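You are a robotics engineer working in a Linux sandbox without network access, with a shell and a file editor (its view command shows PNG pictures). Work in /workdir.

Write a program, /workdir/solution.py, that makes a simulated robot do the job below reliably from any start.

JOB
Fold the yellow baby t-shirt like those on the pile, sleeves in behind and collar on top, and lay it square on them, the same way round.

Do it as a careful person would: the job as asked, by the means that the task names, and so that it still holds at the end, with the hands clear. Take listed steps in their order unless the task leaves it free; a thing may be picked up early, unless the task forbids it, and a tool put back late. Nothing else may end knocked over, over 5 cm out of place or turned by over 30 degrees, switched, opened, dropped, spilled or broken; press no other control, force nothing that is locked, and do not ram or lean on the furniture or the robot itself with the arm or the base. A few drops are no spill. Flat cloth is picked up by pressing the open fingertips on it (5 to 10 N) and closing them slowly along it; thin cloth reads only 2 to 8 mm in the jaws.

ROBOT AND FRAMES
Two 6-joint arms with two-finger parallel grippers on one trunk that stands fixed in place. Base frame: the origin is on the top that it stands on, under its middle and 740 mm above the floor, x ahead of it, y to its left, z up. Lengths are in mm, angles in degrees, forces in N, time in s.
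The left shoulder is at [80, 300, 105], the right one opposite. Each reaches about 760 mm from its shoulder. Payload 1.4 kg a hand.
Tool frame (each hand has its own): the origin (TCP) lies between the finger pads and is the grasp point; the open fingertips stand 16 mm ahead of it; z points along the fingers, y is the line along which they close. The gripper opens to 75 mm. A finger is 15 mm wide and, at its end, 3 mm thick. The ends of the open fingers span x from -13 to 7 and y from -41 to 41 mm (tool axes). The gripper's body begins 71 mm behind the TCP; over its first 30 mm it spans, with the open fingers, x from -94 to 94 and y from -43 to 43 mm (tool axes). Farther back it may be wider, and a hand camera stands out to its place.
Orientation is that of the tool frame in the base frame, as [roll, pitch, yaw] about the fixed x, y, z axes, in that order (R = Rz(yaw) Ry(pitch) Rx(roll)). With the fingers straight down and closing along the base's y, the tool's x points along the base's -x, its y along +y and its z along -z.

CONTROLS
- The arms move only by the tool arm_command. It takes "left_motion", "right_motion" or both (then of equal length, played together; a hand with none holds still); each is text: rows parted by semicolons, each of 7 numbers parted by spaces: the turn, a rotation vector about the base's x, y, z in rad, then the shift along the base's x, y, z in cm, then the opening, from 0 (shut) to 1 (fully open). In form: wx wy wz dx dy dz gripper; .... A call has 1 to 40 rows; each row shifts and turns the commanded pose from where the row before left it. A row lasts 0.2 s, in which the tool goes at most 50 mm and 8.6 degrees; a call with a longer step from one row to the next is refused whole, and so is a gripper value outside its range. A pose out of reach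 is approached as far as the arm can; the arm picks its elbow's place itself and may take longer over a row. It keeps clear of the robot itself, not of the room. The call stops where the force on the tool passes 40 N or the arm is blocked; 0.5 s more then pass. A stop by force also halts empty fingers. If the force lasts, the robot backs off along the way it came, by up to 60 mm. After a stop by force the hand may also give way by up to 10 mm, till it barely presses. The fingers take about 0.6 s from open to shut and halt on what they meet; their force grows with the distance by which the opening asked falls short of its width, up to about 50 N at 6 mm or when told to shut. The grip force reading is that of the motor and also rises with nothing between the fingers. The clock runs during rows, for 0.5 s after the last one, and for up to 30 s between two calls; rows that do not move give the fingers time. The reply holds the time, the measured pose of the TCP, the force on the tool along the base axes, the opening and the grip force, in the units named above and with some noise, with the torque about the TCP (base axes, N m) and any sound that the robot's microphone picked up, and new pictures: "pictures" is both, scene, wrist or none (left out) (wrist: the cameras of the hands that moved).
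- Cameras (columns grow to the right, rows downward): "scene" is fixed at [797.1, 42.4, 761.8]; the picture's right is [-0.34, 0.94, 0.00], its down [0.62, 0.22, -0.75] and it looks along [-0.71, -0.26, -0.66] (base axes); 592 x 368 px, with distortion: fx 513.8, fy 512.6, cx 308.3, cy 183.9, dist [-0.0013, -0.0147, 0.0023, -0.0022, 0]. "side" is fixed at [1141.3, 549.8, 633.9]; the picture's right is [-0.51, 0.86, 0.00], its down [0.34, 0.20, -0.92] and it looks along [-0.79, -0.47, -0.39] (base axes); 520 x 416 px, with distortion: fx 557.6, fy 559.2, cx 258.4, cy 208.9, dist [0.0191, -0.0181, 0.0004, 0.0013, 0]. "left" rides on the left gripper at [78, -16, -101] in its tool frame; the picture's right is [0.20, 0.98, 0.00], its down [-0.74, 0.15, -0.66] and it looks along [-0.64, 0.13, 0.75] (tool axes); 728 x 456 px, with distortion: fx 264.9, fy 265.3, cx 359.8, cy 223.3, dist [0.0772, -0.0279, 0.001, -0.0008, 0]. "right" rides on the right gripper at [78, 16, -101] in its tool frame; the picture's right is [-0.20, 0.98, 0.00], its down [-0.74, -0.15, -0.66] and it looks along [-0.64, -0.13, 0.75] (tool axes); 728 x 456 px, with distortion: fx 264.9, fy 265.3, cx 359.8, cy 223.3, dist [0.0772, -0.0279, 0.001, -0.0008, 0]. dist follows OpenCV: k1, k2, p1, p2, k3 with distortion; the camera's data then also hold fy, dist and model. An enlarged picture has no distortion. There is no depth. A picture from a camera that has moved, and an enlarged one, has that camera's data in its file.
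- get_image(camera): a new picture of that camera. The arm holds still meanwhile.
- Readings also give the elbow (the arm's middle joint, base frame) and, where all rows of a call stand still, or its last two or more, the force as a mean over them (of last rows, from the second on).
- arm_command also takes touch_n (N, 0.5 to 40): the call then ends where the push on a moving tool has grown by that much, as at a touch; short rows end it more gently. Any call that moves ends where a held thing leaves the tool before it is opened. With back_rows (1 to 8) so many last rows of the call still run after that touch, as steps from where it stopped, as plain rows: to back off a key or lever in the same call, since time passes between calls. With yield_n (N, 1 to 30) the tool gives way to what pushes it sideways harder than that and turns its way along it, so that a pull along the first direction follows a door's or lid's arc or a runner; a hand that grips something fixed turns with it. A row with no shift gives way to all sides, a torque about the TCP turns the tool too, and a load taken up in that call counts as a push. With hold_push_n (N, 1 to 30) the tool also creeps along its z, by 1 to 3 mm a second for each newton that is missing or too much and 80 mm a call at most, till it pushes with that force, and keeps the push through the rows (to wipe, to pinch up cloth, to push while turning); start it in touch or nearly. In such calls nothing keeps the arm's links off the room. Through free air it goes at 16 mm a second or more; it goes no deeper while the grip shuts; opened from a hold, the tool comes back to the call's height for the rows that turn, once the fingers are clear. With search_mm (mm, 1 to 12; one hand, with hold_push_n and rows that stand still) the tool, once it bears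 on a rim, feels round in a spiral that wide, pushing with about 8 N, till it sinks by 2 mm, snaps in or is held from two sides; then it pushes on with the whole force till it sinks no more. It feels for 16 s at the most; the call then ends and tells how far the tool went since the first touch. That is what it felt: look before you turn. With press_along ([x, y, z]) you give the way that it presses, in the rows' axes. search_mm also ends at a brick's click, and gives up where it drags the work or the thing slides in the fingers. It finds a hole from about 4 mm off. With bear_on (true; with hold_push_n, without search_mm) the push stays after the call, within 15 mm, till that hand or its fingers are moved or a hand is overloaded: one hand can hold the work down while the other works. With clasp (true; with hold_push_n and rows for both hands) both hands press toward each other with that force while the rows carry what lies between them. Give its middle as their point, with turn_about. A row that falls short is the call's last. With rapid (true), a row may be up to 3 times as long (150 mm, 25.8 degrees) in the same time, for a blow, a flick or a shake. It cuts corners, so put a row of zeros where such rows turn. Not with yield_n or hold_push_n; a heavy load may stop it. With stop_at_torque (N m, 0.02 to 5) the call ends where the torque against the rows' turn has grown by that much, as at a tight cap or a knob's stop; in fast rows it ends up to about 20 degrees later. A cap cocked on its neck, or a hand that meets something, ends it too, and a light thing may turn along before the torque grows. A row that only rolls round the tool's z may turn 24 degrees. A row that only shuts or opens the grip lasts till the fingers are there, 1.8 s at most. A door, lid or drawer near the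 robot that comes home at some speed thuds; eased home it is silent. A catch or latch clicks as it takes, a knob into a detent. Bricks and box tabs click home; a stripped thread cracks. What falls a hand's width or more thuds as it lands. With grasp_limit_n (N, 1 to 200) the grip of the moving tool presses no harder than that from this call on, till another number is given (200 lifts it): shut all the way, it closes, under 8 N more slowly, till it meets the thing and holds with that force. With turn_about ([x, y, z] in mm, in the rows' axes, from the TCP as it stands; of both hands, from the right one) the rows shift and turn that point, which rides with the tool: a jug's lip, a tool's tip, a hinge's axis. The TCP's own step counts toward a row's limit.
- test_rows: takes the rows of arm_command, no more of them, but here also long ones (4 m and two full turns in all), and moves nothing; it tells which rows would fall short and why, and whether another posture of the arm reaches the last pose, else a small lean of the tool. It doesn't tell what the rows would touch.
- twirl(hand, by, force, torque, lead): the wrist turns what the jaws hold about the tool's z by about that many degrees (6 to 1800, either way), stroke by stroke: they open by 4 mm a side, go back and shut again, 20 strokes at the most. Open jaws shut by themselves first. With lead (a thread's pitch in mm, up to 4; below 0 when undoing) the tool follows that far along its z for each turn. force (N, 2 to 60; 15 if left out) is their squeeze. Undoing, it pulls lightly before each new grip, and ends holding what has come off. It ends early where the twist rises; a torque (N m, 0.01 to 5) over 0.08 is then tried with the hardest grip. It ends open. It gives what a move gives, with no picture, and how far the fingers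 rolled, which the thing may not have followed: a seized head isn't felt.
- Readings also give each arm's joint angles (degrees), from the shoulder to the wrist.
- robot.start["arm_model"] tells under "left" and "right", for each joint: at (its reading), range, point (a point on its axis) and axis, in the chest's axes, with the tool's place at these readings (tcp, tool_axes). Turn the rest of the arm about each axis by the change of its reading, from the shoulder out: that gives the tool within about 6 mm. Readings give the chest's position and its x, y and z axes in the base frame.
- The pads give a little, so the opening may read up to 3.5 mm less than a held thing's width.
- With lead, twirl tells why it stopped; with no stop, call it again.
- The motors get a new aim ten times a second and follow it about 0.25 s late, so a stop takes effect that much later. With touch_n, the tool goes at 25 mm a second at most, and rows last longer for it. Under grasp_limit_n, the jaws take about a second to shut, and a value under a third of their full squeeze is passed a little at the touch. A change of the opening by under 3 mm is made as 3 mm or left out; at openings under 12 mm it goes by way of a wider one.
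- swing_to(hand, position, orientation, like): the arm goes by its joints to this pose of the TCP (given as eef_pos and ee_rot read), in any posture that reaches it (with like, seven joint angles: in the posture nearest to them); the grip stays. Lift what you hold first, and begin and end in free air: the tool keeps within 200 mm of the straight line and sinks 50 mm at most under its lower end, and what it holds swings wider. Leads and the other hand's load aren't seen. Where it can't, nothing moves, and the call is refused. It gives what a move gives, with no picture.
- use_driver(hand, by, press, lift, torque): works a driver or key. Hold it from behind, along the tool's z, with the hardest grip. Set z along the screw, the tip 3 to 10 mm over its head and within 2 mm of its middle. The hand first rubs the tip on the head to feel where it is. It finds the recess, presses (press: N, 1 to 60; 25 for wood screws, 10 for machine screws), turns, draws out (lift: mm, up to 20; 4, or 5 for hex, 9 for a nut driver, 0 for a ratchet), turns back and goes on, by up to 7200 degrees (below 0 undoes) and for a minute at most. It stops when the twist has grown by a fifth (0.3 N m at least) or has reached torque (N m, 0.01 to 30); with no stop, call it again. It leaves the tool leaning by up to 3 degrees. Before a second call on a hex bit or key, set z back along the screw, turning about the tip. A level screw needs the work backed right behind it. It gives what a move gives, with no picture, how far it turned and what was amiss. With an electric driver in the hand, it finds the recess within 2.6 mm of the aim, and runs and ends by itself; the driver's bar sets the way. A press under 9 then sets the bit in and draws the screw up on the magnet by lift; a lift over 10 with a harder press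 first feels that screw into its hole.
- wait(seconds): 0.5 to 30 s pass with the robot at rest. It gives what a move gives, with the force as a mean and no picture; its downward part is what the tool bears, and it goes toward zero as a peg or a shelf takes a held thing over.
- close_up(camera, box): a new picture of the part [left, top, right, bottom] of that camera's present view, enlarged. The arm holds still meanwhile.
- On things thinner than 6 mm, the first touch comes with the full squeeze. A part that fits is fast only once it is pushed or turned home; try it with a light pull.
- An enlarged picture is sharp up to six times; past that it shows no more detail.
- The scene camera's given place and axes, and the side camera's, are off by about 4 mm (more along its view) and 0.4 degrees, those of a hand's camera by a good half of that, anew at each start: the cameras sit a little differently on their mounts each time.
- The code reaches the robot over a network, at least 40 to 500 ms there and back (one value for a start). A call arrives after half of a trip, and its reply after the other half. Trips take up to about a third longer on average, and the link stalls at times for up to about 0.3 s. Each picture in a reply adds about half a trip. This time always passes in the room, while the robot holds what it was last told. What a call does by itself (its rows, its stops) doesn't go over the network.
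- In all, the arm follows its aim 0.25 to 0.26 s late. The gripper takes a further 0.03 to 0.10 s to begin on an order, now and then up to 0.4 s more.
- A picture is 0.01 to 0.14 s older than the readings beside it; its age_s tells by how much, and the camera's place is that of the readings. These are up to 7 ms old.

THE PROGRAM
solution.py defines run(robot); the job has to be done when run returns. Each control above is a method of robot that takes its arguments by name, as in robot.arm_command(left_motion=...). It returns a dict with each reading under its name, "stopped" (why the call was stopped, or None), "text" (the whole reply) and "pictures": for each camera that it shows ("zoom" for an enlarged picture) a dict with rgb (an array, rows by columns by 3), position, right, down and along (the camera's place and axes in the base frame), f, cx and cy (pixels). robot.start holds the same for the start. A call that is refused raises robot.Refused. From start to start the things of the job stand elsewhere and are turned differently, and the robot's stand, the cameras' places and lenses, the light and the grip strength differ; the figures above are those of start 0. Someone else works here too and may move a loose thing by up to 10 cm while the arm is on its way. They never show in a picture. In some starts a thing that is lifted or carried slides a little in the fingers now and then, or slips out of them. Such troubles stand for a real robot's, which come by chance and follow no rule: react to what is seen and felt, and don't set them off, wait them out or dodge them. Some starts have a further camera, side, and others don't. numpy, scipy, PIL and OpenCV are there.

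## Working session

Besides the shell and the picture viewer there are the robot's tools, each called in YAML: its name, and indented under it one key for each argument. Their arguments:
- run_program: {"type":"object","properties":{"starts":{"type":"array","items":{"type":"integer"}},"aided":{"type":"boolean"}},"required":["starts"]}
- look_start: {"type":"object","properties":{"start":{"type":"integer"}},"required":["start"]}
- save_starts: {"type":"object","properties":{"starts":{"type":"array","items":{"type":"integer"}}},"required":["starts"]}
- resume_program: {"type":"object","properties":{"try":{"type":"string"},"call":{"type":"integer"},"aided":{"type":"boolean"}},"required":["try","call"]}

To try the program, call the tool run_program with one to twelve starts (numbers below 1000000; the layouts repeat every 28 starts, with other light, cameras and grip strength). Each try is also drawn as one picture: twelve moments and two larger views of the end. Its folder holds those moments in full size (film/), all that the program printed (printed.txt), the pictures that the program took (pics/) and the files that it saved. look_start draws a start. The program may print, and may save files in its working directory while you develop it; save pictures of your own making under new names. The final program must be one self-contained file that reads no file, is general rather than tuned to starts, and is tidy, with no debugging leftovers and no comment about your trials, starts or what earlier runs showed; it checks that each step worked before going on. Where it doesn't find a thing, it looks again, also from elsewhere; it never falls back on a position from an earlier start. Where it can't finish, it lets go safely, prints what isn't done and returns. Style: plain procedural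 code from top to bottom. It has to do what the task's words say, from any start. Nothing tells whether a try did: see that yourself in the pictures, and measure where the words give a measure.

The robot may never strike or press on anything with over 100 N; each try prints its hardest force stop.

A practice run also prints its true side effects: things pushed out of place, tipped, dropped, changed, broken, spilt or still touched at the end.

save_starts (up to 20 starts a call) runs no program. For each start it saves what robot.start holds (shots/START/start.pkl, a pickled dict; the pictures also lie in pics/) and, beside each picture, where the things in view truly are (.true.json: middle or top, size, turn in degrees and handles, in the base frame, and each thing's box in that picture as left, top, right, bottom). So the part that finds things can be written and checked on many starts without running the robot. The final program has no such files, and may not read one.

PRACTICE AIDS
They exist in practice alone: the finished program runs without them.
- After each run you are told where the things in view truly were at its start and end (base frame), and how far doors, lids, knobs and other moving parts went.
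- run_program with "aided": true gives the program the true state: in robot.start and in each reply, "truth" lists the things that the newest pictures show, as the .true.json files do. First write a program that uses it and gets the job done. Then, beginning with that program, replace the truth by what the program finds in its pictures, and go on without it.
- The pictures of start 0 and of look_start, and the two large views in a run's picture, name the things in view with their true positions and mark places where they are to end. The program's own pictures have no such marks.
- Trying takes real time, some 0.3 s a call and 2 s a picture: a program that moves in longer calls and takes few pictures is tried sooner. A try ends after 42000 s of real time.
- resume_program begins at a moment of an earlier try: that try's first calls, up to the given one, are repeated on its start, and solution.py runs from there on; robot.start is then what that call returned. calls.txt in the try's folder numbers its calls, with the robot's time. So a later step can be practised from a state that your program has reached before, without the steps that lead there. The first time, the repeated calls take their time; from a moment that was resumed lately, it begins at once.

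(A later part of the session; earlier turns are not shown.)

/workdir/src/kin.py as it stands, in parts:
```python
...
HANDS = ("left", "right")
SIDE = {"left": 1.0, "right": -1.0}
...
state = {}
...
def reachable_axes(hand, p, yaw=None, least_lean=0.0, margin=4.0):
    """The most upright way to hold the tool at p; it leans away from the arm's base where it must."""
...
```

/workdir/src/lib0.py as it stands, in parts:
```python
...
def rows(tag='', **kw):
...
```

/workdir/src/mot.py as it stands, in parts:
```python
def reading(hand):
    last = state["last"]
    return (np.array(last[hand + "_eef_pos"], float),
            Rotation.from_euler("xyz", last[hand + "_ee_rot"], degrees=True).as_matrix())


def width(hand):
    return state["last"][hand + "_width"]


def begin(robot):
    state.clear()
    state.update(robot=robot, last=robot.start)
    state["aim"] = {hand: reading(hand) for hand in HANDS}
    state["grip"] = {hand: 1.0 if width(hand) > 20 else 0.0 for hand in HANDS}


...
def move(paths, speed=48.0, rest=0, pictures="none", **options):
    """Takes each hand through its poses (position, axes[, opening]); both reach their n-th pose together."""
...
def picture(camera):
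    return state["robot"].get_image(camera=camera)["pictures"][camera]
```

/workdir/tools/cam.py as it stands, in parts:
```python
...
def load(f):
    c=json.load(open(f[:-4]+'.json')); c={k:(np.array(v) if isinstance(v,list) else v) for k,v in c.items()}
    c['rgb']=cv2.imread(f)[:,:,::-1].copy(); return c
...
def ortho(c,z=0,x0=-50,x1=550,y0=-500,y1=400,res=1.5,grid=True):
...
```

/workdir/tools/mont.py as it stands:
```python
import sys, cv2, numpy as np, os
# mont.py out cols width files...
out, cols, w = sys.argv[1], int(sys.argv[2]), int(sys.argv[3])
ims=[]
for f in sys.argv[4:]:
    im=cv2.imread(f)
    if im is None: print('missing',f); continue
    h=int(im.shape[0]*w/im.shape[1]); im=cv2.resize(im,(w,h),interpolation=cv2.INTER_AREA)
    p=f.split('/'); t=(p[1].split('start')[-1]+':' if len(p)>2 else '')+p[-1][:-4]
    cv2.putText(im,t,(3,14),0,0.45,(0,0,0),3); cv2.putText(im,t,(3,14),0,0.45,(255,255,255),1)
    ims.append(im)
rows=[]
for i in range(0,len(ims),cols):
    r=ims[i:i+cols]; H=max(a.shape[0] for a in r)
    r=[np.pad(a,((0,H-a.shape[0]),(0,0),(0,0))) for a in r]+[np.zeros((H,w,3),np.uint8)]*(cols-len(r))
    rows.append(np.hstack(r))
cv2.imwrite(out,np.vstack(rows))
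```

run_program:
  starts: [0,8,9,15]
  aided: true

```text
start 0: the program crashed; ended at 1 s after 1 calls; force stops 0; side effects: none; picture: runs/005_start0/film.png
truly, at the start (base frame, mm): baby t-shirt middle [244.0, -260.0, 28.0], its own corners (two of the hem, then the upper outer ends) [[265.0, -237.0, 1.0], [231.0, -218.0, 1.0], [189.0, -289.0, 1.0], [299.0, -176.0, 24.0]], the middle of its top edge [310.0, -307.0, 8.0], 25% lying open; folded baby t-shirt middle [265.0, 149.0, 30.0], turned 90.0 degrees; folded baby t-shirt middle [269.0, 146.0, 10.0], turned 87.0 degrees
truly, at the end (base frame, mm): baby t-shirt middle [244.0, -260.0, 28.0], its own corners (two of the hem, then the upper outer ends) [[265.0, -237.0, 1.0], [231.0, -218.0, 1.0], [189.0, -289.0, 1.0], [299.0, -176.0, 24.0]], the middle of its top edge [310.0, -307.0, 8.0], 25% lying open; folded baby t-shirt middle [265.0, 149.0, 30.0], turned 90.0 degrees; folded baby t-shirt middle [269.0, 146.0, 10.0], turned 87.0 degrees
epoch 1798977893.3229973
Traceback (most recent call last):
  File "solution.py", line 218, in run
    t = truth()
  File "solution.py", line 204, in truth
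    print('TRUTH', tag, 't%.1f' % r['time_s'], {k: (np.round(v).astype(int).tolist() if isinstance(v, list) else v) for k, v in t.items() if k in ('own_corners', 'neck', 'lies_open', 'top_z', 'centre')})
                                  ~^^^^^^^^^^
KeyError: 'time_s'

start 8: the program crashed; ended at 0 s after 1 calls; force stops 0; side effects: none; picture: runs/005_start8/film.png
truly, at the start (base frame, mm): baby t-shirt middle [229.0, -202.0, 28.0], its own corners (two of the hem, then the upper outer ends) [[256.0, -187.0, 1.0], [230.0, -158.0, 1.0], [168.0, -213.0, 1.0], [307.0, -140.0, 24.0]], the middle of its top edge [277.0, -267.0, 8.0], 25% lying open; folded baby t-shirt middle [270.0, 173.0, 30.0], turned 87.0 degrees; folded baby t-shirt middle [273.0, 170.0, 10.0], turned 85.0 degrees
truly, at the end (base frame, mm): baby t-shirt middle [229.0, -202.0, 28.0], its own corners (two of the hem, then the upper outer ends) [[256.0, -187.0, 1.0], [230.0, -158.0, 1.0], [168.0, -213.0, 1.0], [307.0, -140.0, 24.0]], the middle of its top edge [277.0, -267.0, 8.0], 25% lying open; folded baby t-shirt middle [270.0, 173.0, 30.0], turned 87.0 degrees; folded baby t-shirt middle [273.0, 170.0, 10.0], turned 85.0 degrees
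epoch 1798977890.3652277
Traceback (most recent call last):
  File "solution.py", line 218, in run
    t = truth()
  File "solution.py", line 204, in truth
    print('TRUTH', tag, 't%.1f' % r['time_s'], {k: (np.round(v).astype(int).tolist() if isinstance(v, list) else v) for k, v in t.items() if k in ('own_corners', 'neck', 'lies_open', 'top_z', 'centre')})
                                  ~^^^^^^^^^^
KeyError: 'time_s'

start 9: the program crashed; ended at 0 s after 1 calls; force stops 0; side effects: none; picture: runs/005_start9/film.png
truly, at the start (base frame, mm): baby t-shirt middle [275.0, -191.0, 28.0], its own corners (two of the hem, then the upper outer ends) [[300.0, -172.0, 1.0], [271.0, -147.0, 1.0], [216.0, -209.0, 1.0], [345.0, -119.0, 24.0]], the middle of its top edge [332.0, -249.0, 8.0], 25% lying open; folded baby t-shirt middle [288.0, 192.0, 30.0], turned 90.0 degrees; folded baby t-shirt middle [292.0, 189.0, 10.0], turned 87.0 degrees
truly, at the end (base frame, mm): baby t-shirt middle [275.0, -191.0, 28.0], its own corners (two of the hem, then the upper outer ends) [[300.0, -172.0, 1.0], [271.0, -147.0, 1.0], [216.0, -209.0, 1.0], [345.0, -119.0, 24.0]], the middle of its top edge [332.0, -249.0, 8.0], 25% lying open; folded baby t-shirt middle [288.0, 192.0, 30.0], turned 90.0 degrees; folded baby t-shirt middle [292.0, 189.0, 10.0], turned 87.0 degrees
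epoch 1798977891.7921615
Traceback (most recent call last):
  File "solution.py", line 218, in run
    t = truth()
  File "solution.py", line 204, in truth
    print('TRUTH', tag, 't%.1f' % r['time_s'], {k: (np.round(v).astype(int).tolist() if isinstance(v, list) else v) for k, v in t.items() if k in ('own_corners', 'neck', 'lies_open', 'top_z', 'centre')})
                                  ~^^^^^^^^^^
KeyError: 'time_s'

start 15: the program crashed; ended at 0 s after 1 calls; force stops 0; side effects: none; picture: runs/005_start15/film.png
truly, at the start (base frame, mm): baby t-shirt middle [315.0, -203.0, 28.0], its own corners (two of the hem, then the upper outer ends) [[344.0, -190.0, 1.0], [321.0, -159.0, 1.0], [254.0, -208.0, 1.0], [399.0, -148.0, 24.0]], the middle of its top edge [357.0, -272.0, 8.0], 25% lying open; folded baby t-shirt middle [287.0, 167.0, 30.0], turned 95.0 degrees; folded baby t-shirt middle [291.0, 165.0, 10.0], turned 92.0 degrees
truly, at the end (base frame, mm): baby t-shirt middle [315.0, -203.0, 28.0], its own corners (two of the hem, then the upper outer ends) [[344.0, -190.0, 1.0], [321.0, -159.0, 1.0], [254.0, -208.0, 1.0], [399.0, -148.0, 24.0]], the middle of its top edge [357.0, -272.0, 8.0], 25% lying open; folded baby t-shirt middle [287.0, 167.0, 30.0], turned 95.0 degrees; folded baby t-shirt middle [291.0, 165.0, 10.0], turned 92.0 degrees
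epoch 1798977891.735047
Traceback (most recent call last):
  File "solution.py", line 218, in run
    t = truth()
  File "solution.py", line 204, in truth
    print('TRUTH', tag, 't%.1f' % r['time_s'], {k: (np.round(v).astype(int).tolist() if isinstance(v, list) else v) for k, v in t.items() if k in ('own_corners', 'neck', 'lies_open', 'top_z', 'centre')})
                                  ~^^^^^^^^^^
KeyError: 'time_s'
```

```bash
cd /workdir; sed -i "s/print('TRUTH', tag, 't%.1f' % r\['time_s'\], /print('TRUTH', tag, /" src/dbg.py; cat src/kin.py src/mot.py src/dbg.py src/e2.py > solution.py
```

```text
(no output)
```

run_program:
  starts: [0,8,9,15]
  aided: true

```text
start 0: the program ran to its end; ended at 46 s after 24 calls; force stops 0; side effects: none; picture: runs/006_start0/film.png
truly, at the start (base frame, mm): baby t-shirt middle [244.0, -260.0, 28.0], its own corners (two of the hem, then the upper outer ends) [[265.0, -237.0, 1.0], [231.0, -218.0, 1.0], [189.0, -289.0, 1.0], [299.0, -176.0, 24.0]], the middle of its top edge [310.0, -307.0, 8.0], 25% lying open; folded baby t-shirt middle [265.0, 149.0, 30.0], turned 90.0 degrees; folded baby t-shirt middle [269.0, 146.0, 10.0], turned 87.0 degrees
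truly, at the end (base frame, mm): baby t-shirt middle [357.0, -38.0, 17.0], its own corners (two of the hem, then the upper outer ends) [[216.0, 1.0, 3.0], [226.0, -24.0, 2.0], [453.0, 27.0, 4.0], [421.0, -87.0, 1.0]], the middle of its top edge [469.0, -57.0, -21.0], 31% lying open; folded baby t-shirt middle [265.0, 149.0, 30.0], turned 90.0 degrees; folded baby t-shirt middle [269.0, 146.0, 10.0], turned 87.0 degrees; shallow wash basket middle [-49.0, -628.0, 28.0], turned 97.0 degrees
.0, 'own_corners': [[339, -29, 355], [329, -66, 305], [399, -132, 287], [333, -45, 497]], 'lies_open': 0.13, 'neck': [388, -60, 477]}
  t15.0 real666 n2 l [265  15 344] err[-3 -2 -1] F[ 0  0 -1] w74.9 {'rapid': True}  
TRUTH near {'centre': [353, -91, 426], 'top_z': 538.0, 'own_corners': [[339, -30, 355], [330, -68, 305], [399, -132, 288], [333, -45, 497]], 'lies_open': 0.13, 'neck': [387, -60, 477]}
  t22.7 real1120 n4 l [332 -70 316] err[0 1 0] F[1 0 1] w1.8   
  t24.9 real1200 n6 r [ 261 -149  511] err[0 0 0] F[0 1 0] w74.9 {'rapid': True}  
  t27.6 real1289 n9 l [330 -60 561] err[0 0 1] F[-2  1 -4] w1.8   
TRUTH before air grab {'centre': [337, -74, 483], 'top_z': 631.0, 'own_corners': [[324, -54, 598], [277, -72, 539], [336, -29, 339], [326, -124, 405]], 'lies_open': 0.13, 'neck': [350, -121, 349]}
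  t30.3 real1372 n2 r [ 260 -148  509] err[0 0 0] F[ 0 -1 -2] w74.9 {'rapid': True}  
TRUTH near {'centre': [337, -75, 483], 'top_z': 631.0, 'own_corners': [[324, -54, 598], [276, -72, 539], [341, -30, 339], [327, -125, 405]], 'lies_open': 0.13, 'neck': [351, -123, 349]}
  t32.2 real1425 n4 r [ 261 -148  503] err[0 0 0] F[1 0 2] w74.9   
TRUTH both {'centre': [338, -75, 483], 'top_z': 631.0, 'own_corners': [[324, -54, 598], [277, -72, 539], [341, -31, 339], [327, -125, 405]], 'lies_open': 0.13, 'neck': [352, -123, 349]}
  t34.7 real1489 n4 l [332 -12 456] err[ 2 -2  6] F[1 0 2] w1.8 | r [ 329 -210  450] err[-1  0  0] F[ 1  0 -2] w0.0   
TRUTH w200 {'centre': [345, -23, 365], 'top_z': 534.0, 'own_corners': [[336, -18, 487], [279, -28, 435], [342, 34, 224], [338, -69, 280]], 'lies_open': 0.12, 'neck': [363, -60, 227]}
  t36.7 real1539 n1 l [331   8 457] err[ 1 -2  7] F[-2  1 -3] w1.8 | r [ 328 -232  449] err[-2 -2 -1] F[0 1 2] w0.0   
TRUTH w240 {'centre': [342, -5, 365], 'top_z': 536.0, 'own_corners': [[335, 1, 488], [277, -10, 438], [340, 50, 224], [334, -50, 281]], 'lies_open': 0.12, 'neck': [357, -44, 228]}
  t41.2 real1656 n16 l [205  16  58] err[0 0 0] F[ 2 -2  1] w1.8 | r [ 229 -234   82] err[0 0 0] F[2 0 1] w0.0   
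  t42.7 real1692 n1 l [206  11  59] err[ 1 -5  0] F[ 1 -2  0] w74.9 | r [ 230 -233   82] err[2 1 0] F[3 1 1] w74.5   
  t44.8 real1706 n6 l [201 321 204] err[ 1 -9  4] F[0 0 2] w74.9 | r [ 200 -327  200] err[0 3 0] F[0 1 1] w74.5 {'rapid': True}  
TRUTH laid {'centre': [357, -38, 17], 'top_z': 47.0, 'own_corners': [[216, 1, 3], [226, -24, 2], [453, 27, 4], [421, -87, 1]], 'lies_open': 0.31, 'neck': [469, -57, -21]}
epoch 1798979673.6662054

start 8: the program ran to its end; ended at 34 s after 24 calls; force stops 0; side effects: none; picture: runs/006_start8/film.png
truly, at the start (base frame, mm): baby t-shirt middle [229.0, -202.0, 28.0], its own corners (two of the hem, then the upper outer ends) [[256.0, -187.0, 1.0], [230.0, -158.0, 1.0], [168.0, -213.0, 1.0], [307.0, -140.0, 24.0]], the middle of its top edge [277.0, -267.0, 8.0], 25% lying open; folded baby t-shirt middle [270.0, 173.0, 30.0], turned 87.0 degrees; folded baby t-shirt middle [273.0, 170.0, 10.0], turned 85.0 degrees
truly, at the end (base frame, mm): baby t-shirt middle [414.0, -190.0, -22.0], its own corners (two of the hem, then the upper outer ends) [[435.0, -227.0, -161.0], [479.0, -132.0, -132.0], [341.0, -195.0, 28.0], [344.0, -215.0, 24.0]], the middle of its top edge [285.0, -204.0, 7.0], 26% lying open; folded baby t-shirt middle [270.0, 173.0, 30.0], turned 87.0 degrees; folded baby t-shirt middle [273.0, 170.0, 10.0], turned 85.0 degrees; shallow wash basket middle [-83.0, -587.0, 28.0], turned 94.0 degrees
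, [360, -64, 547]], 'lies_open': 0.12, 'neck': [423, -112, 430]}
  t12.9 real539 n3 l [260  36 416] err[ 0 -5  7] F[ 1  0 -1] w75.1 {'rapid': True}  
TRUTH near {'centre': [348, -84, 437], 'top_z': 549.0, 'own_corners': [[357, -25, 407], [321, -37, 370], [325, -81, 268], [360, -64, 547]], 'lies_open': 0.12, 'neck': [422, -112, 430]}
  t15.3 real645 n4 l [322 -43 376] err[-3  0 -3] F[1 0 2] w0.0   
  t16.9 real707 n6 r [ 269 -144  512] err[0 0 0] F[-1  0  1] w75.1 {'rapid': True}  
  t18.9 real759 n7 l [329 -59 558] err[-1  1 -2] F[ 0  2 -5] w0.0   
TRUTH before air grab {'centre': [355, -79, 345], 'top_z': 571.0, 'own_corners': [[422, -70, 359], [343, -63, 555], [363, -57, 293], [313, -134, 178]], 'lies_open': 0.13, 'neck': [415, -98, 225]}
  t20.6 real804 n2 r [ 316 -135  370] err[ -6  -5 -15] F[ 0  0 -2] w75.1 {'rapid': True}  
TRUTH near {'centre': [354, -75, 345], 'top_z': 571.0, 'own_corners': [[421, -66, 359], [343, -63, 555], [360, -50, 293], [321, -127, 176]], 'lies_open': 0.14, 'neck': [412, -89, 224]}
  t23.7 real915 n4 r [405 -70 346] err[ -4  -2 -11] F[2 1 3] w24.1   
TRUTH both {'centre': [401, -72, 358], 'top_z': 571.0, 'own_corners': [[443, -72, 379], [343, -63, 555], [423, -73, 305], [391, -61, 186]], 'lies_open': 0.1, 'neck': [389, -116, 240]}
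  t25.3 real1005 n4 l [326 -32 481] err[0 0 0] F[ -2 -10  -2] w0.0 | r [ 328 -200  442] err[-2 10 -8] F[-1 12 -6] w23.7   
TRUTH w200 {'centre': [319, -189, 431], 'top_z': 546.0, 'own_corners': [[364, -205, 463], [337, -39, 478], [321, -207, 384], [263, -201, 280]], 'lies_open': 0.15, 'neck': [263, -253, 344]}
  t26.5 real1086 n2 l [328 -11 457] err[ -2 -21   7] F[ -3 -17   0] w0.0 | r [ 317 -214  427] err[0 0 0] F[ 4 19  0] w23.7   
TRUTH w240 {'centre': [324, -163, 370], 'top_z': 526.0, 'own_corners': [[364, -205, 438], [344, -26, 463], [318, -124, 267], [286, -296, 264]], 'lies_open': 0.19, 'neck': [371, -137, 236]}
  t30.0 real1186 n14 l [476 -22  19] err[0 0 0] F[ -3 -12   6] w0.0 | r [ 444 -226   44] err[-6  4  9] F[-3 13 -9] w22.9   
  t31.4 real1227 n1 l [481  18  14] err[0 0 0] F[ 7 -1 11] w74.4 | r [ 460 -249   50] err[ 10 -19  14] F[3 1 0] w74.7   
  t33.6 real1290 n8 l [179 342 192] err[-21  12  -8] F[-1  1  0] w74.7 | r [ 214 -353  218] err[0 0 0] F[0 1 0] w74.7 {'rapid': True}  
TRUTH laid {'centre': [414, -190, -22], 'top_z': 60.0, 'own_corners': [[435, -227, -161], [479, -132, -132], [341, -195, 28], [344, -215, 24]], 'lies_open': 0.26, 'neck': [285, -204, 7]}
epoch 1798979266.688933

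start 9: the program ran to its end; ended at 29 s after 24 calls; force stops 0; side effects: none; picture: runs/006_start9/film.png
truly, at the start (base frame, mm): baby t-shirt middle [275.0, -191.0, 28.0], its own corners (two of the hem, then the upper outer ends) [[300.0, -172.0, 1.0], [271.0, -147.0, 1.0], [216.0, -209.0, 1.0], [345.0, -119.0, 24.0]], the middle of its top edge [332.0, -249.0, 8.0], 25% lying open; folded baby t-shirt middle [288.0, 192.0, 30.0], turned 90.0 degrees; folded baby t-shirt middle [292.0, 189.0, 10.0], turned 87.0 degrees
truly, at the end (base frame, mm): baby t-shirt middle [376.0, -11.0, 12.0], its own corners (two of the hem, then the upper outer ends) [[298.0, 7.0, 2.0], [178.0, 16.0, 11.0], [392.0, -19.0, 1.0], [507.0, 60.0, -18.0]], the middle of its top edge [470.0, -16.0, 2.0], 42% lying open; folded baby t-shirt middle [288.0, 192.0, 30.0], turned 90.0 degrees; folded baby t-shirt middle [292.0, 189.0, 10.0], turned 87.0 degrees; shallow wash basket middle [-29.0, -584.0, 28.0], turned 97.0 degrees
orners': [[357, -50, 489], [296, -23, 413], [335, -93, 287], [328, -58, 579]], 'lies_open': 0.11, 'neck': [381, -52, 471]}
  t9.3 real426 n3 l [240  50 454] err[ 1 -5  5] F[ 0  0 -3] w75.0 {'rapid': True}  
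TRUTH near {'centre': [334, -79, 468], 'top_z': 581.0, 'own_corners': [[357, -51, 489], [296, -22, 413], [335, -92, 287], [328, -58, 579]], 'lies_open': 0.11, 'neck': [385, -54, 472]}
  t12.3 real600 n4 l [302 -30 418] err[ 1  0 -3] F[ 0  0 -1] w3.1   
  t14.1 real678 n6 r [ 264 -148  512] err[0 0 0] F[-1 -1  1] w75.0 {'rapid': True}  
  t16.1 real730 n7 l [329 -60 554] err[-1  0 -6] F[-2  1 -1] w3.1   
TRUTH before air grab {'centre': [345, -86, 410], 'top_z': 593.0, 'own_corners': [[307, -49, 436], [320, -61, 552], [308, -86, 331], [379, -49, 245]], 'lies_open': 0.13, 'neck': [315, -126, 277]}
  t17.2 real767 n1 r [ 230 -136  444] err[ -8  -6 -15] F[ 1 -1  1] w75.0 {'rapid': True}  
TRUTH near {'centre': [346, -85, 410], 'top_z': 593.0, 'own_corners': [[307, -50, 436], [320, -61, 552], [309, -85, 331], [386, -47, 246]], 'lies_open': 0.13, 'neck': [318, -125, 277]}
  t19.5 real825 n4 r [312 -61 422] err[-3 -4 -8] F[-1 -1 -3] w0.0   
TRUTH both {'centre': [348, -84, 410], 'top_z': 593.0, 'own_corners': [[311, -42, 435], [320, -61, 552], [305, -77, 331], [394, -48, 247]], 'lies_open': 0.14, 'neck': [316, -127, 277]}
  t21.1 real869 n4 l [330 -12 452] err[ 0 -2  2] F[-1 -1 -3] w3.1 | r [ 332 -213  448] err[ 2 -3 -2] F[-1  1 -3] w0.0   
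TRUTH w200 {'centre': [344, -22, 295], 'top_z': 489.0, 'own_corners': [[284, 3, 341], [320, -11, 449], [307, -22, 221], [372, 26, 131]], 'lies_open': 0.12, 'neck': [341, -44, 155]}
  t22.1 real894 n1 l [331   6 453] err[ 1 -4  3] F[-2  1 -5] w3.1 | r [ 322 -233  439] err[ -8  -3 -11] F[-1  1  1] w0.0   
TRUTH w240 {'centre': [346, 4, 294], 'top_z': 488.0, 'own_corners': [[284, 24, 340], [319, 8, 448], [303, 7, 220], [374, 59, 132]], 'lies_open': 0.13, 'neck': [347, -13, 153]}
  t25.8 real1011 n16 l [205  16  59] err[0 0 0] F[ 1 -3  0] w3.1 | r [ 229 -236   74] err[0 0 0] F[1 1 1] w0.0   
  t27.0 real1039 n1 l [207  11  59] err[ 2 -5  0] F[ 1 -2  0] w75.0 | r [ 230 -235   74] err[1 0 0] F[1 1 0] w74.8   
  t28.8 real1048 n6 l [203 322 203] err[ 3 -8  3] F[0 2 2] w75.0 | r [ 204 -327  202] err[4 3 2] F[0 0 2] w74.8 {'rapid': True}  
TRUTH laid {'centre': [376, -11, 12], 'top_z': 39.0, 'own_corners': [[298, 7, 2], [178, 16, 11], [392, -19, 1], [507, 60, -18]], 'lies_open': 0.42, 'neck': [470, -16, 2]}
epoch 1798979017.3069746

start 15: the program ran to its end; ended at 32 s after 24 calls; force stops 0; side effects: none; picture: runs/006_start15/film.png
truly, at the start (base frame, mm): baby t-shirt middle [315.0, -203.0, 28.0], its own corners (two of the hem, then the upper outer ends) [[344.0, -190.0, 1.0], [321.0, -159.0, 1.0], [254.0, -208.0, 1.0], [399.0, -148.0, 24.0]], the middle of its top edge [357.0, -272.0, 8.0], 25% lying open; folded baby t-shirt middle [287.0, 167.0, 30.0], turned 95.0 degrees; folded baby t-shirt middle [291.0, 165.0, 10.0], turned 92.0 degrees
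truly, at the end (base frame, mm): baby t-shirt middle [382.0, -25.0, 15.0], its own corners (two of the hem, then the upper outer ends) [[534.0, -15.0, 24.0], [474.0, 17.0, 25.0], [301.0, -40.0, 1.0], [302.0, -89.0, 6.0]], the middle of its top edge [247.0, -23.0, 9.0], 35% lying open; folded baby t-shirt middle [287.0, 167.0, 30.0], turned 95.0 degrees; folded baby t-shirt middle [291.0, 165.0, 10.0], turned 92.0 degrees; shallow wash basket middle [40.0, -634.0, 28.0], turned 102.0 degrees
[364, -13, 426], [356, -36, 400], [316, -85, 291], [343, -49, 556]], 'lies_open': 0.12, 'neck': [406, -129, 443]}
  t9.1 real414 n3 l [285  32 449] err[ 1 -6 12] F[0 0 0] w74.9 {'rapid': True}  
TRUTH near {'centre': [341, -82, 457], 'top_z': 558.0, 'own_corners': [[364, -13, 427], [356, -37, 401], [314, -90, 291], [343, -49, 556]], 'lies_open': 0.12, 'neck': [405, -131, 443]}
  t15.8 real816 n4 l [352 -43 407] err[-2  2 -3] F[ 1 -1  3] w5.8   
  t17.5 real894 n6 r [ 271 -144  509] err[0 0 0] F[1 0 0] w74.9 {'rapid': True}  
  t19.5 real972 n7 l [330 -58 555] err[ 0  2 -5] F[-1  3 -5] w5.8   
TRUTH before air grab {'centre': [317, -81, 498], 'top_z': 626.0, 'own_corners': [[320, -54, 572], [336, -79, 553], [388, -120, 382], [290, -136, 430]], 'lies_open': 0.12, 'neck': [354, -99, 360]}
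  t20.6 real1017 n1 r [ 269 -146  505] err[0 0 0] F[0 1 1] w74.9 {'rapid': True}  
TRUTH near {'centre': [317, -80, 498], 'top_z': 626.0, 'own_corners': [[320, -54, 572], [336, -79, 553], [387, -118, 381], [289, -136, 430]], 'lies_open': 0.12, 'neck': [356, -96, 361]}
  t21.5 real1072 n4 r [ 272 -142  509] err[0 0 0] F[ 0  0 -1] w74.9   
TRUTH both {'centre': [317, -81, 498], 'top_z': 626.0, 'own_corners': [[320, -54, 572], [336, -79, 553], [387, -119, 381], [288, -136, 430]], 'lies_open': 0.12, 'neck': [356, -96, 361]}
  t23.1 real1131 n4 l [332 -10 453] err[2 0 3] F[-2  1 -5] w5.8 | r [ 329 -207  444] err[-1  3 -6] F[0 0 2] w0.0   
TRUTH w200 {'centre': [314, -39, 391], 'top_z': 526.0, 'own_corners': [[326, -12, 471], [336, -28, 441], [367, -58, 261], [297, -94, 322]], 'lies_open': 0.11, 'neck': [322, -39, 246]}
  t24.2 real1167 n1 l [330   9 452] err[ 0 -1  2] F[-1  2 -5] w5.8 | r [ 330 -226  442] err[ 0  4 -8] F[ 1 -1  1] w0.0   
TRUTH w240 {'centre': [316, -19, 389], 'top_z': 526.0, 'own_corners': [[325, 6, 470], [334, -9, 440], [372, -31, 259], [305, -65, 317]], 'lies_open': 0.1, 'neck': [325, -14, 244]}
  t27.7 real1291 n14 l [448  12  35] err[-2  2  0] F[-3  2  0] w5.8 | r [ 449 -229   31] err[-1  1 -4] F[-2  0  0] w0.0   
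  t29.3 real1352 n1 l [449  12  35] err[-1  2  0] F[ 1  0 -1] w74.9 | r [ 453 -228   32] err[ 3  2 -3] F[2 0 1] w74.9   
  t31.4 real1392 n8 l [205 333 206] err[5 3 6] F[0 1 1] w74.9 | r [ 206 -321  198] err[ 6  9 -2] F[-1  0  2] w74.9 {'rapid': True}  
TRUTH laid {'centre': [382, -25, 15], 'top_z': 51.0, 'own_corners': [[534, -15, 24], [474, 17, 25], [301, -40, 1], [302, -89, 6]], 'lies_open': 0.35, 'neck': [247, -23, 9]}
epoch 1798979357.5630853
```

```bash
cd /workdir; for s in 0 8 9 15; do echo == $s; head -9 runs/006_start$s/printed.txt | cut -c1-200; done; ls runs/006_start9/pics | grep png | tr '\n' ' '; P=runs/006_start9/pics; Q=runs/006_start8/pics;  python3 tools/mont.py view/a.png 4 400 $(ls $P/*side.png | tail -n +2) $(ls $Q/*side.png | tail -n +2)
```

```text
== 0
epoch 1798977965.3341
TRUTH  {'centre': [244, -260, 28], 'top_z': 88.0, 'own_corners': [[265, -237, 1], [231, -218, 1], [189, -289, 1], [299, -176, 24]], 'lies_open': 0.25, 'neck': [310, -307, 8]}
  t7.9 real301 n7 r [ 241 -260   36] err[-3  0  1] F[2 1 0] w6.3   
  t12.5 real535 n18 r [ 327 -102  477] err[-3 -2 -3] F[-2 -2 -4] w5.9 | l [249 132 228] err[-1  2 -2] F[0 0 1] w74.9   
TRUTH hang1 {'centre': [353, -91, 426], 'top_z': 538.0, 'own_corners': [[337, -30, 355], [329, -70, 305], [398, -132, 287], [333, -45, 497]], 'lies_open': 0.13, 'neck': [387, -60, 477]}
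TRUTH before air grab {'centre': [353, -91, 426], 'top_z': 538.0, 'own_corners': [[339, -29, 355], [329, -66, 305], [399, -132, 287], [333, -45, 497]], 'lies_open': 0.13, 'neck': [388, -60, 477]}
  t15.0 real666 n2 l [265  15 344] err[-3 -2 -1] F[ 0  0 -1] w74.9 {'rapid': True}  
TRUTH near {'centre': [353, -91, 426], 'top_z': 538.0, 'own_corners': [[339, -30, 355], [330, -68, 305], [399, -132, 288], [333, -45, 497]], 'lies_open': 0.13, 'neck': [387, -60, 477]}
  t22.7 real1120 n4 l [332 -70 316] err[0 1 0] F[1 0 1] w1.8   
== 8
epoch 1798977969.5989375
TRUTH  {'centre': [229, -202, 28], 'top_z': 88.0, 'own_corners': [[256, -187, 1], [230, -158, 1], [168, -213, 1], [307, -140, 24]], 'lies_open': 0.25, 'neck': [277, -267, 8]}
  t7.5 real290 n8 r [ 227 -202   35] err[-2  0  0] F[ 0 -1  1] w8.9   
  t11.5 real476 n17 r [ 328 -100  475] err[-2  0 -5] F[ 0 -2 -1] w8.9 | l [249 132 227] err[-1  2 -3] F[0 0 1] w75.1   
TRUTH hang1 {'centre': [348, -84, 437], 'top_z': 550.0, 'own_corners': [[357, -21, 409], [320, -37, 370], [325, -82, 268], [360, -64, 547]], 'lies_open': 0.12, 'neck': [423, -111, 430]}
TRUTH before air grab {'centre': [348, -84, 437], 'top_z': 549.0, 'own_corners': [[358, -26, 407], [321, -36, 371], [326, -76, 268], [360, -64, 547]], 'lies_open': 0.12, 'neck': [423, -112, 430]}
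  t12.9 real539 n3 l [260  36 416] err[ 0 -5  7] F[ 1  0 -1] w75.1 {'rapid': True}  
TRUTH near {'centre': [348, -84, 437], 'top_z': 549.0, 'own_corners': [[357, -25, 407], [321, -37, 370], [325, -81, 268], [360, -64, 547]], 'lies_open': 0.12, 'neck': [422, -112, 430]}
  t15.3 real645 n4 l [322 -43 376] err[-3  0 -3] F[1 0 2] w0.0   
== 9
epoch 1798977968.5882554
TRUTH  {'centre': [275, -191, 28], 'top_z': 88.0, 'own_corners': [[300, -172, 1], [271, -147, 1], [216, -209, 1], [345, -119, 24]], 'lies_open': 0.25, 'neck': [332, -249, 8]}
  t3.9 real128 n7 r [ 273 -192   35] err[-2 -1  0] F[3 0 1] w8.5   
  t7.8 real349 n17 r [ 328 -101  475] err[-2 -1 -5] F[ 0 -2 -3] w8.4 | l [250 132 228] err[ 0  2 -2] F[1 0 2] w75.0   
TRUTH hang1 {'centre': [334, -80, 468], 'top_z': 581.0, 'own_corners': [[357, -51, 489], [296, -23, 413], [333, -96, 287], [328, -58, 579]], 'lies_open': 0.11, 'neck': [382, -53, 471]}
TRUTH before air grab {'centre': [334, -79, 468], 'top_z': 581.0, 'own_corners': [[357, -50, 489], [296, -23, 413], [335, -93, 287], [328, -58, 579]], 'lies_open': 0.11, 'neck': [381, -52, 471]}
  t9.3 real426 n3 l [240  50 454] err[ 1 -5  5] F[ 0  0 -3] w75.0 {'rapid': True}  
TRUTH near {'centre': [334, -79, 468], 'top_z': 581.0, 'own_corners': [[357, -51, 489], [296, -22, 413], [335, -92, 287], [328, -58, 579]], 'lies_open': 0.11, 'neck': [385, -54, 472]}
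  t12.3 real600 n4 l [302 -30 418] err[ 1  0 -3] F[ 0  0 -1] w3.1   
== 15
epoch 1798977964.2546089
TRUTH  {'centre': [315, -203, 28], 'top_z': 88.0, 'own_corners': [[344, -190, 1], [321, -159, 1], [254, -208, 1], [399, -148, 24]], 'lies_open': 0.25, 'neck': [357, -272, 8]}
  t3.7 real131 n6 r [ 311 -204   37] err[-4 -1  2] F[-2 -1  1] w8.6   
  t7.7 real345 n17 r [ 330 -102  476] err[-1 -2 -4] F[1 1 3] w8.4 | l [249 133 228] err[-1  3 -2] F[0 0 2] w74.9   
TRUTH hang1 {'centre': [341, -82, 457], 'top_z': 558.0, 'own_corners': [[364, -13, 426], [356, -37, 400], [314, -86, 291], [343, -49, 555]], 'lies_open': 0.12, 'neck': [404, -131, 442]}
TRUTH before air grab {'centre': [342, -82, 457], 'top_z': 558.0, 'own_corners': [[364, -13, 426], [356, -36, 400], [316, -85, 291], [343, -49, 556]], 'lies_open': 0.12, 'neck': [406, -129, 443]}
  t9.1 real414 n3 l [285  32 449] err[ 1 -6 12] F[0 0 0] w74.9 {'rapid': True}  
TRUTH near {'centre': [341, -82, 457], 'top_z': 558.0, 'own_corners': [[364, -13, 427], [356, -37, 401], [314, -90, 291], [343, -49, 556]], 'lies_open': 0.12, 'neck': [405, -131, 443]}
  t15.8 real816 n4 l [352 -43 407] err[-2  2 -3] F[ 1 -1  3] w5.8   
000_left.png 000_right.png 000_scene.png 000_side.png 001_scene.png 005_side.png 006_side.png 007_left.png 008_side.png 009_left.png 012_left.png 012_scene.png 013_right.png 014_side.png 015_right.png 016_side.png 017_right.png 018_side.png 019_scene.png 020_side.png 022_side.png 026_left.png 026_right.png 026_scene.png 027_side.png 
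```

View /workdir/view/a.png

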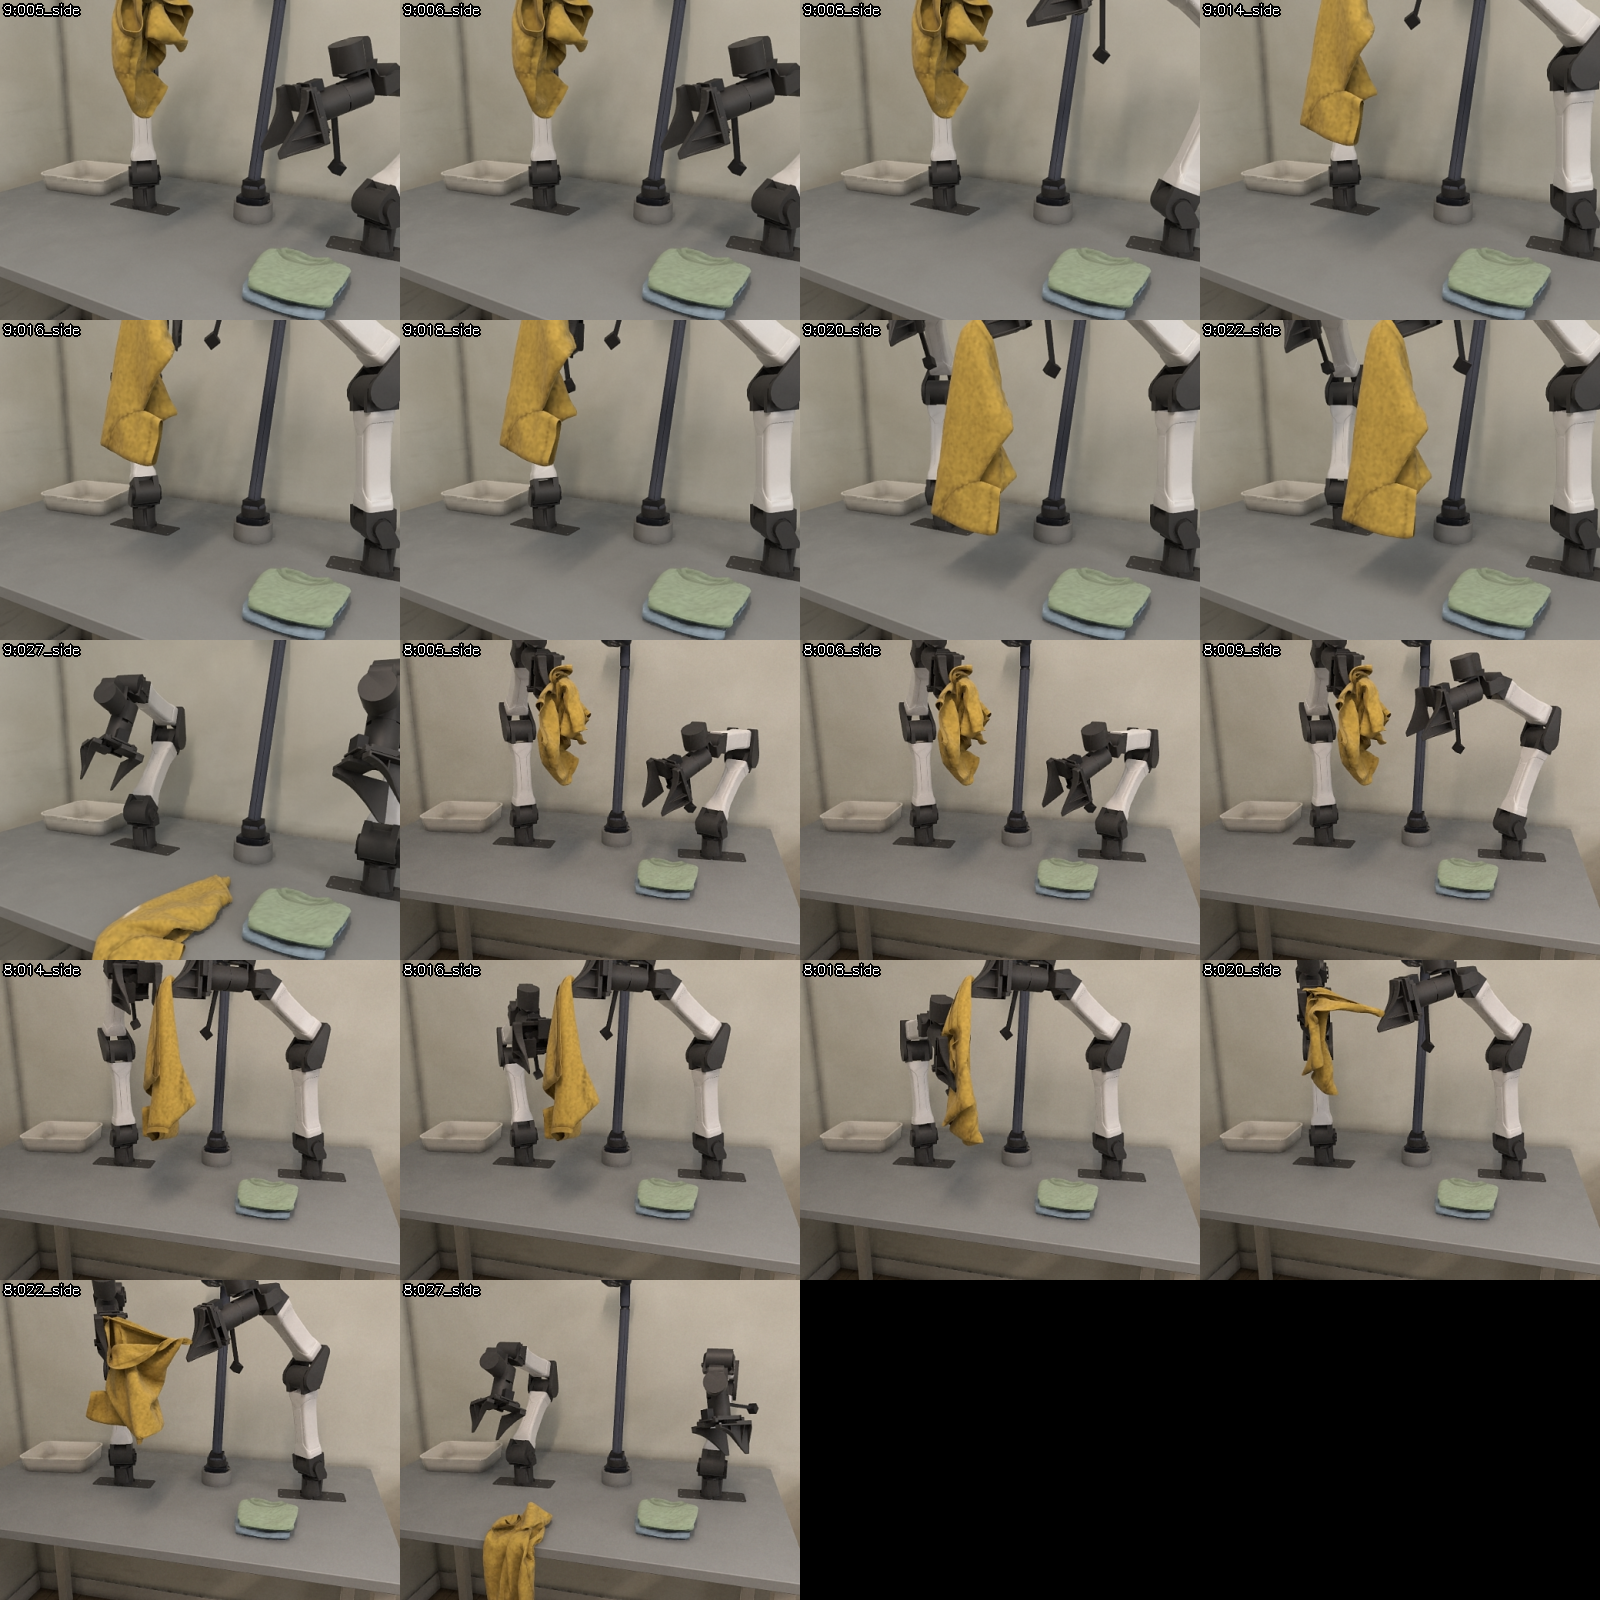

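```bash
cd /workdir; cat > /tmp/a.py <<'E'
import sys,glob; sys.path.insert(0,'tools')
from cam import *
ims=[]
for s in (0,9,15):
    for c in ('scene','right'):
        f=sorted(glob.glob(f'runs/006_start{s}/pics/*_{c}.png'))[-1]
        ims.append(ortho(load(f),z=5,x0=100,x1=600,y0=-250,y1=200,res=1.0))
cv2.imwrite('view/a.png',np.vstack([np.hstack(ims[0::2]),np.hstack(ims[1::2])])[:,:,::-1])
E
python3 /tmp/a.py; cat runs/006_start0/calls.txt | tr '\n' ';'; ls runs/006_start0
```

```text
1 0.2 s get_image;2 7.9 s arm_command;3 12.5 s arm_command;4 12.9 s get_image;5 13.5 s get_image;6 15.0 s arm_command;7 15.6 s get_image;8 22.7 s arm_command;9 24.9 s arm_command;10 27.6 s arm_command;11 28.4 s get_image;12 29.0 s get_image;13 30.3 s arm_command;14 30.8 s get_image;15 32.2 s arm_command;16 32.8 s get_image;17 34.7 s arm_command;18 35.3 s get_image;19 36.7 s arm_command;20 37.1 s get_image;21 41.2 s arm_command;22 42.7 s arm_command;23 44.8 s arm_command;24 45.8 s get_image;calls.txt
film
film.png
pics
printed.txt
solution.py
```

View /workdir/view/a.png

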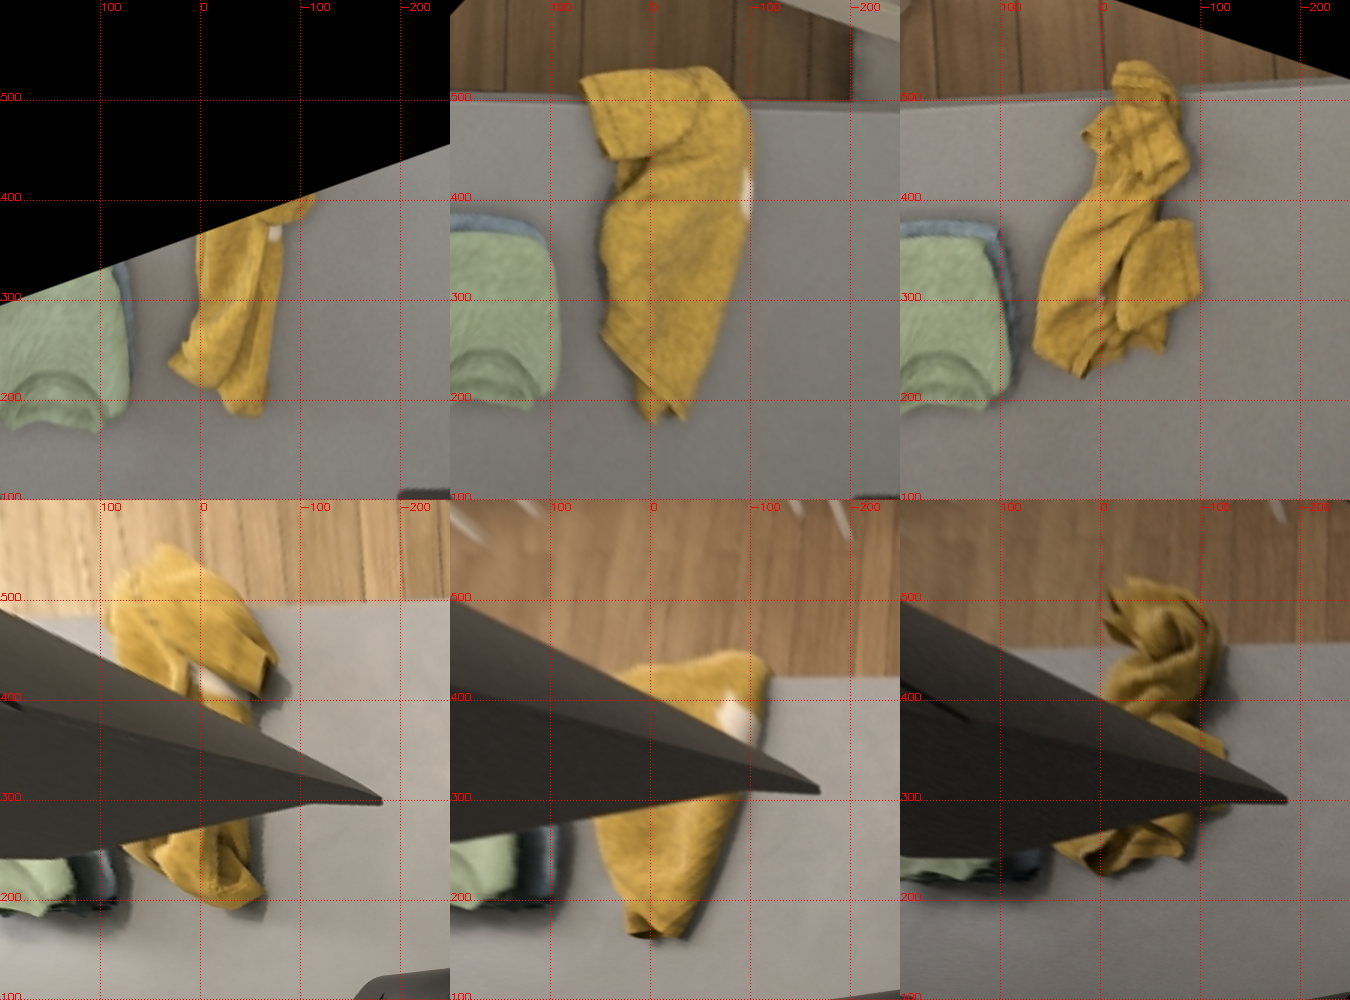

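```bash
cd /workdir
cat > src/dbg.py <<'E'

import time, pickle, json
np.set_printoptions(precision=1, suppress=True, linewidth=200)
T0 = time.time()
def say(*a):
    with open('log.txt', 'a') as f: print(*a, file=f)
def log(rows, options, r):
    s = ' | '.join('%s %s err%s F%s w%.1f' % (h[0], np.round(reading(h)[0]).astype(int), np.round(reading(h)[0] - state['aim'][h][0]).astype(int), np.round(r[h + '_wrist_force']).astype(int), width(h)) for h in rows)
    keys = tuple(k + ':' for k in r) + ('left joints allow', 'right joints allow')
    extra = [l for l in r['text'].split('\n') if not l.startswith(keys)]
    say('  t%.1f real%.0f n%d %s %s %s %s' % (r['time_s'], time.time() - T0, len(next(iter(rows.values()))), s, {k: v for k, v in options.items() if k != 'pictures'} or '', r['stopped'] or '', ' '.join(extra)[:300]))
    with open('replies.txt', 'a') as f: print(r['text'], '\n', file=f)
    note(r)
def note(r):
    for t in r.get('truth', []) or []:
        if t['name'] == 'baby t-shirt': state['truth'] = t
def truth(cam='scene', tag=''):
    for c in (cam, 'side', 'scene'):
        r = state['robot'].get_image(camera=c)
        state['truth'] = None; note(r)
        if state['truth']: break
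    t = state['truth']
    say('TRUTH', tag, {k: (np.round(v).astype(int).tolist() if isinstance(v, list) else v) for k, v in t.items() if k in ('own_corners', 'neck', 'lies_open', 'top_z', 'centre')})
    return t
E
cat > src/e3.py <<'E'
def run(robot):
    begin(robot)
    data = []
    # x, |y|, z, yaw (inward +), lean
    poses = [(330,280,170,0,8),(250,260,170,0,10),(250,200,180,35,12),(250,200,180,80,12),(300,150,170,40,10),(300,150,130,0,0),
             (380,150,170,20,18),(300,200,280,20,35),(300,200,280,70,35),(300,300,400,0,62),(330,330,250,-30,30),(230,380,170,-30,10),(230,380,170,-80,10),(330,380,130,-20,0),(420,300,130,0,3),(330,280,170,0,8)]
    for k,(x,y,z,yaw,lean) in enumerate(poses):
        paths = {}
        for h in HANDS:
            p = np.array([x, SIDE[h]*y, z], float)
            A = reachable_axes(h, p, -SIDE[h]*yaw, least_lean=lean)
            paths[h] = [(p, A, 0.0)]
        r = move(paths, rest=2, pictures='both' if k%3==0 else 'wrist')
        pics = dict(r['pictures'])
        if k%3==0: pics['side'] = picture('side')
        data.append(({k:v for k,v in r.items() if k!='pictures'}, pics))
    pickle.dump(data, open('data.pkl','wb'))
    print('real', time.time()-T0)
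E
cat src/kin.py src/mot.py src/dbg.py src/e3.py > solution.py; python3 -c "import solution"
```

```text
(no output)
```

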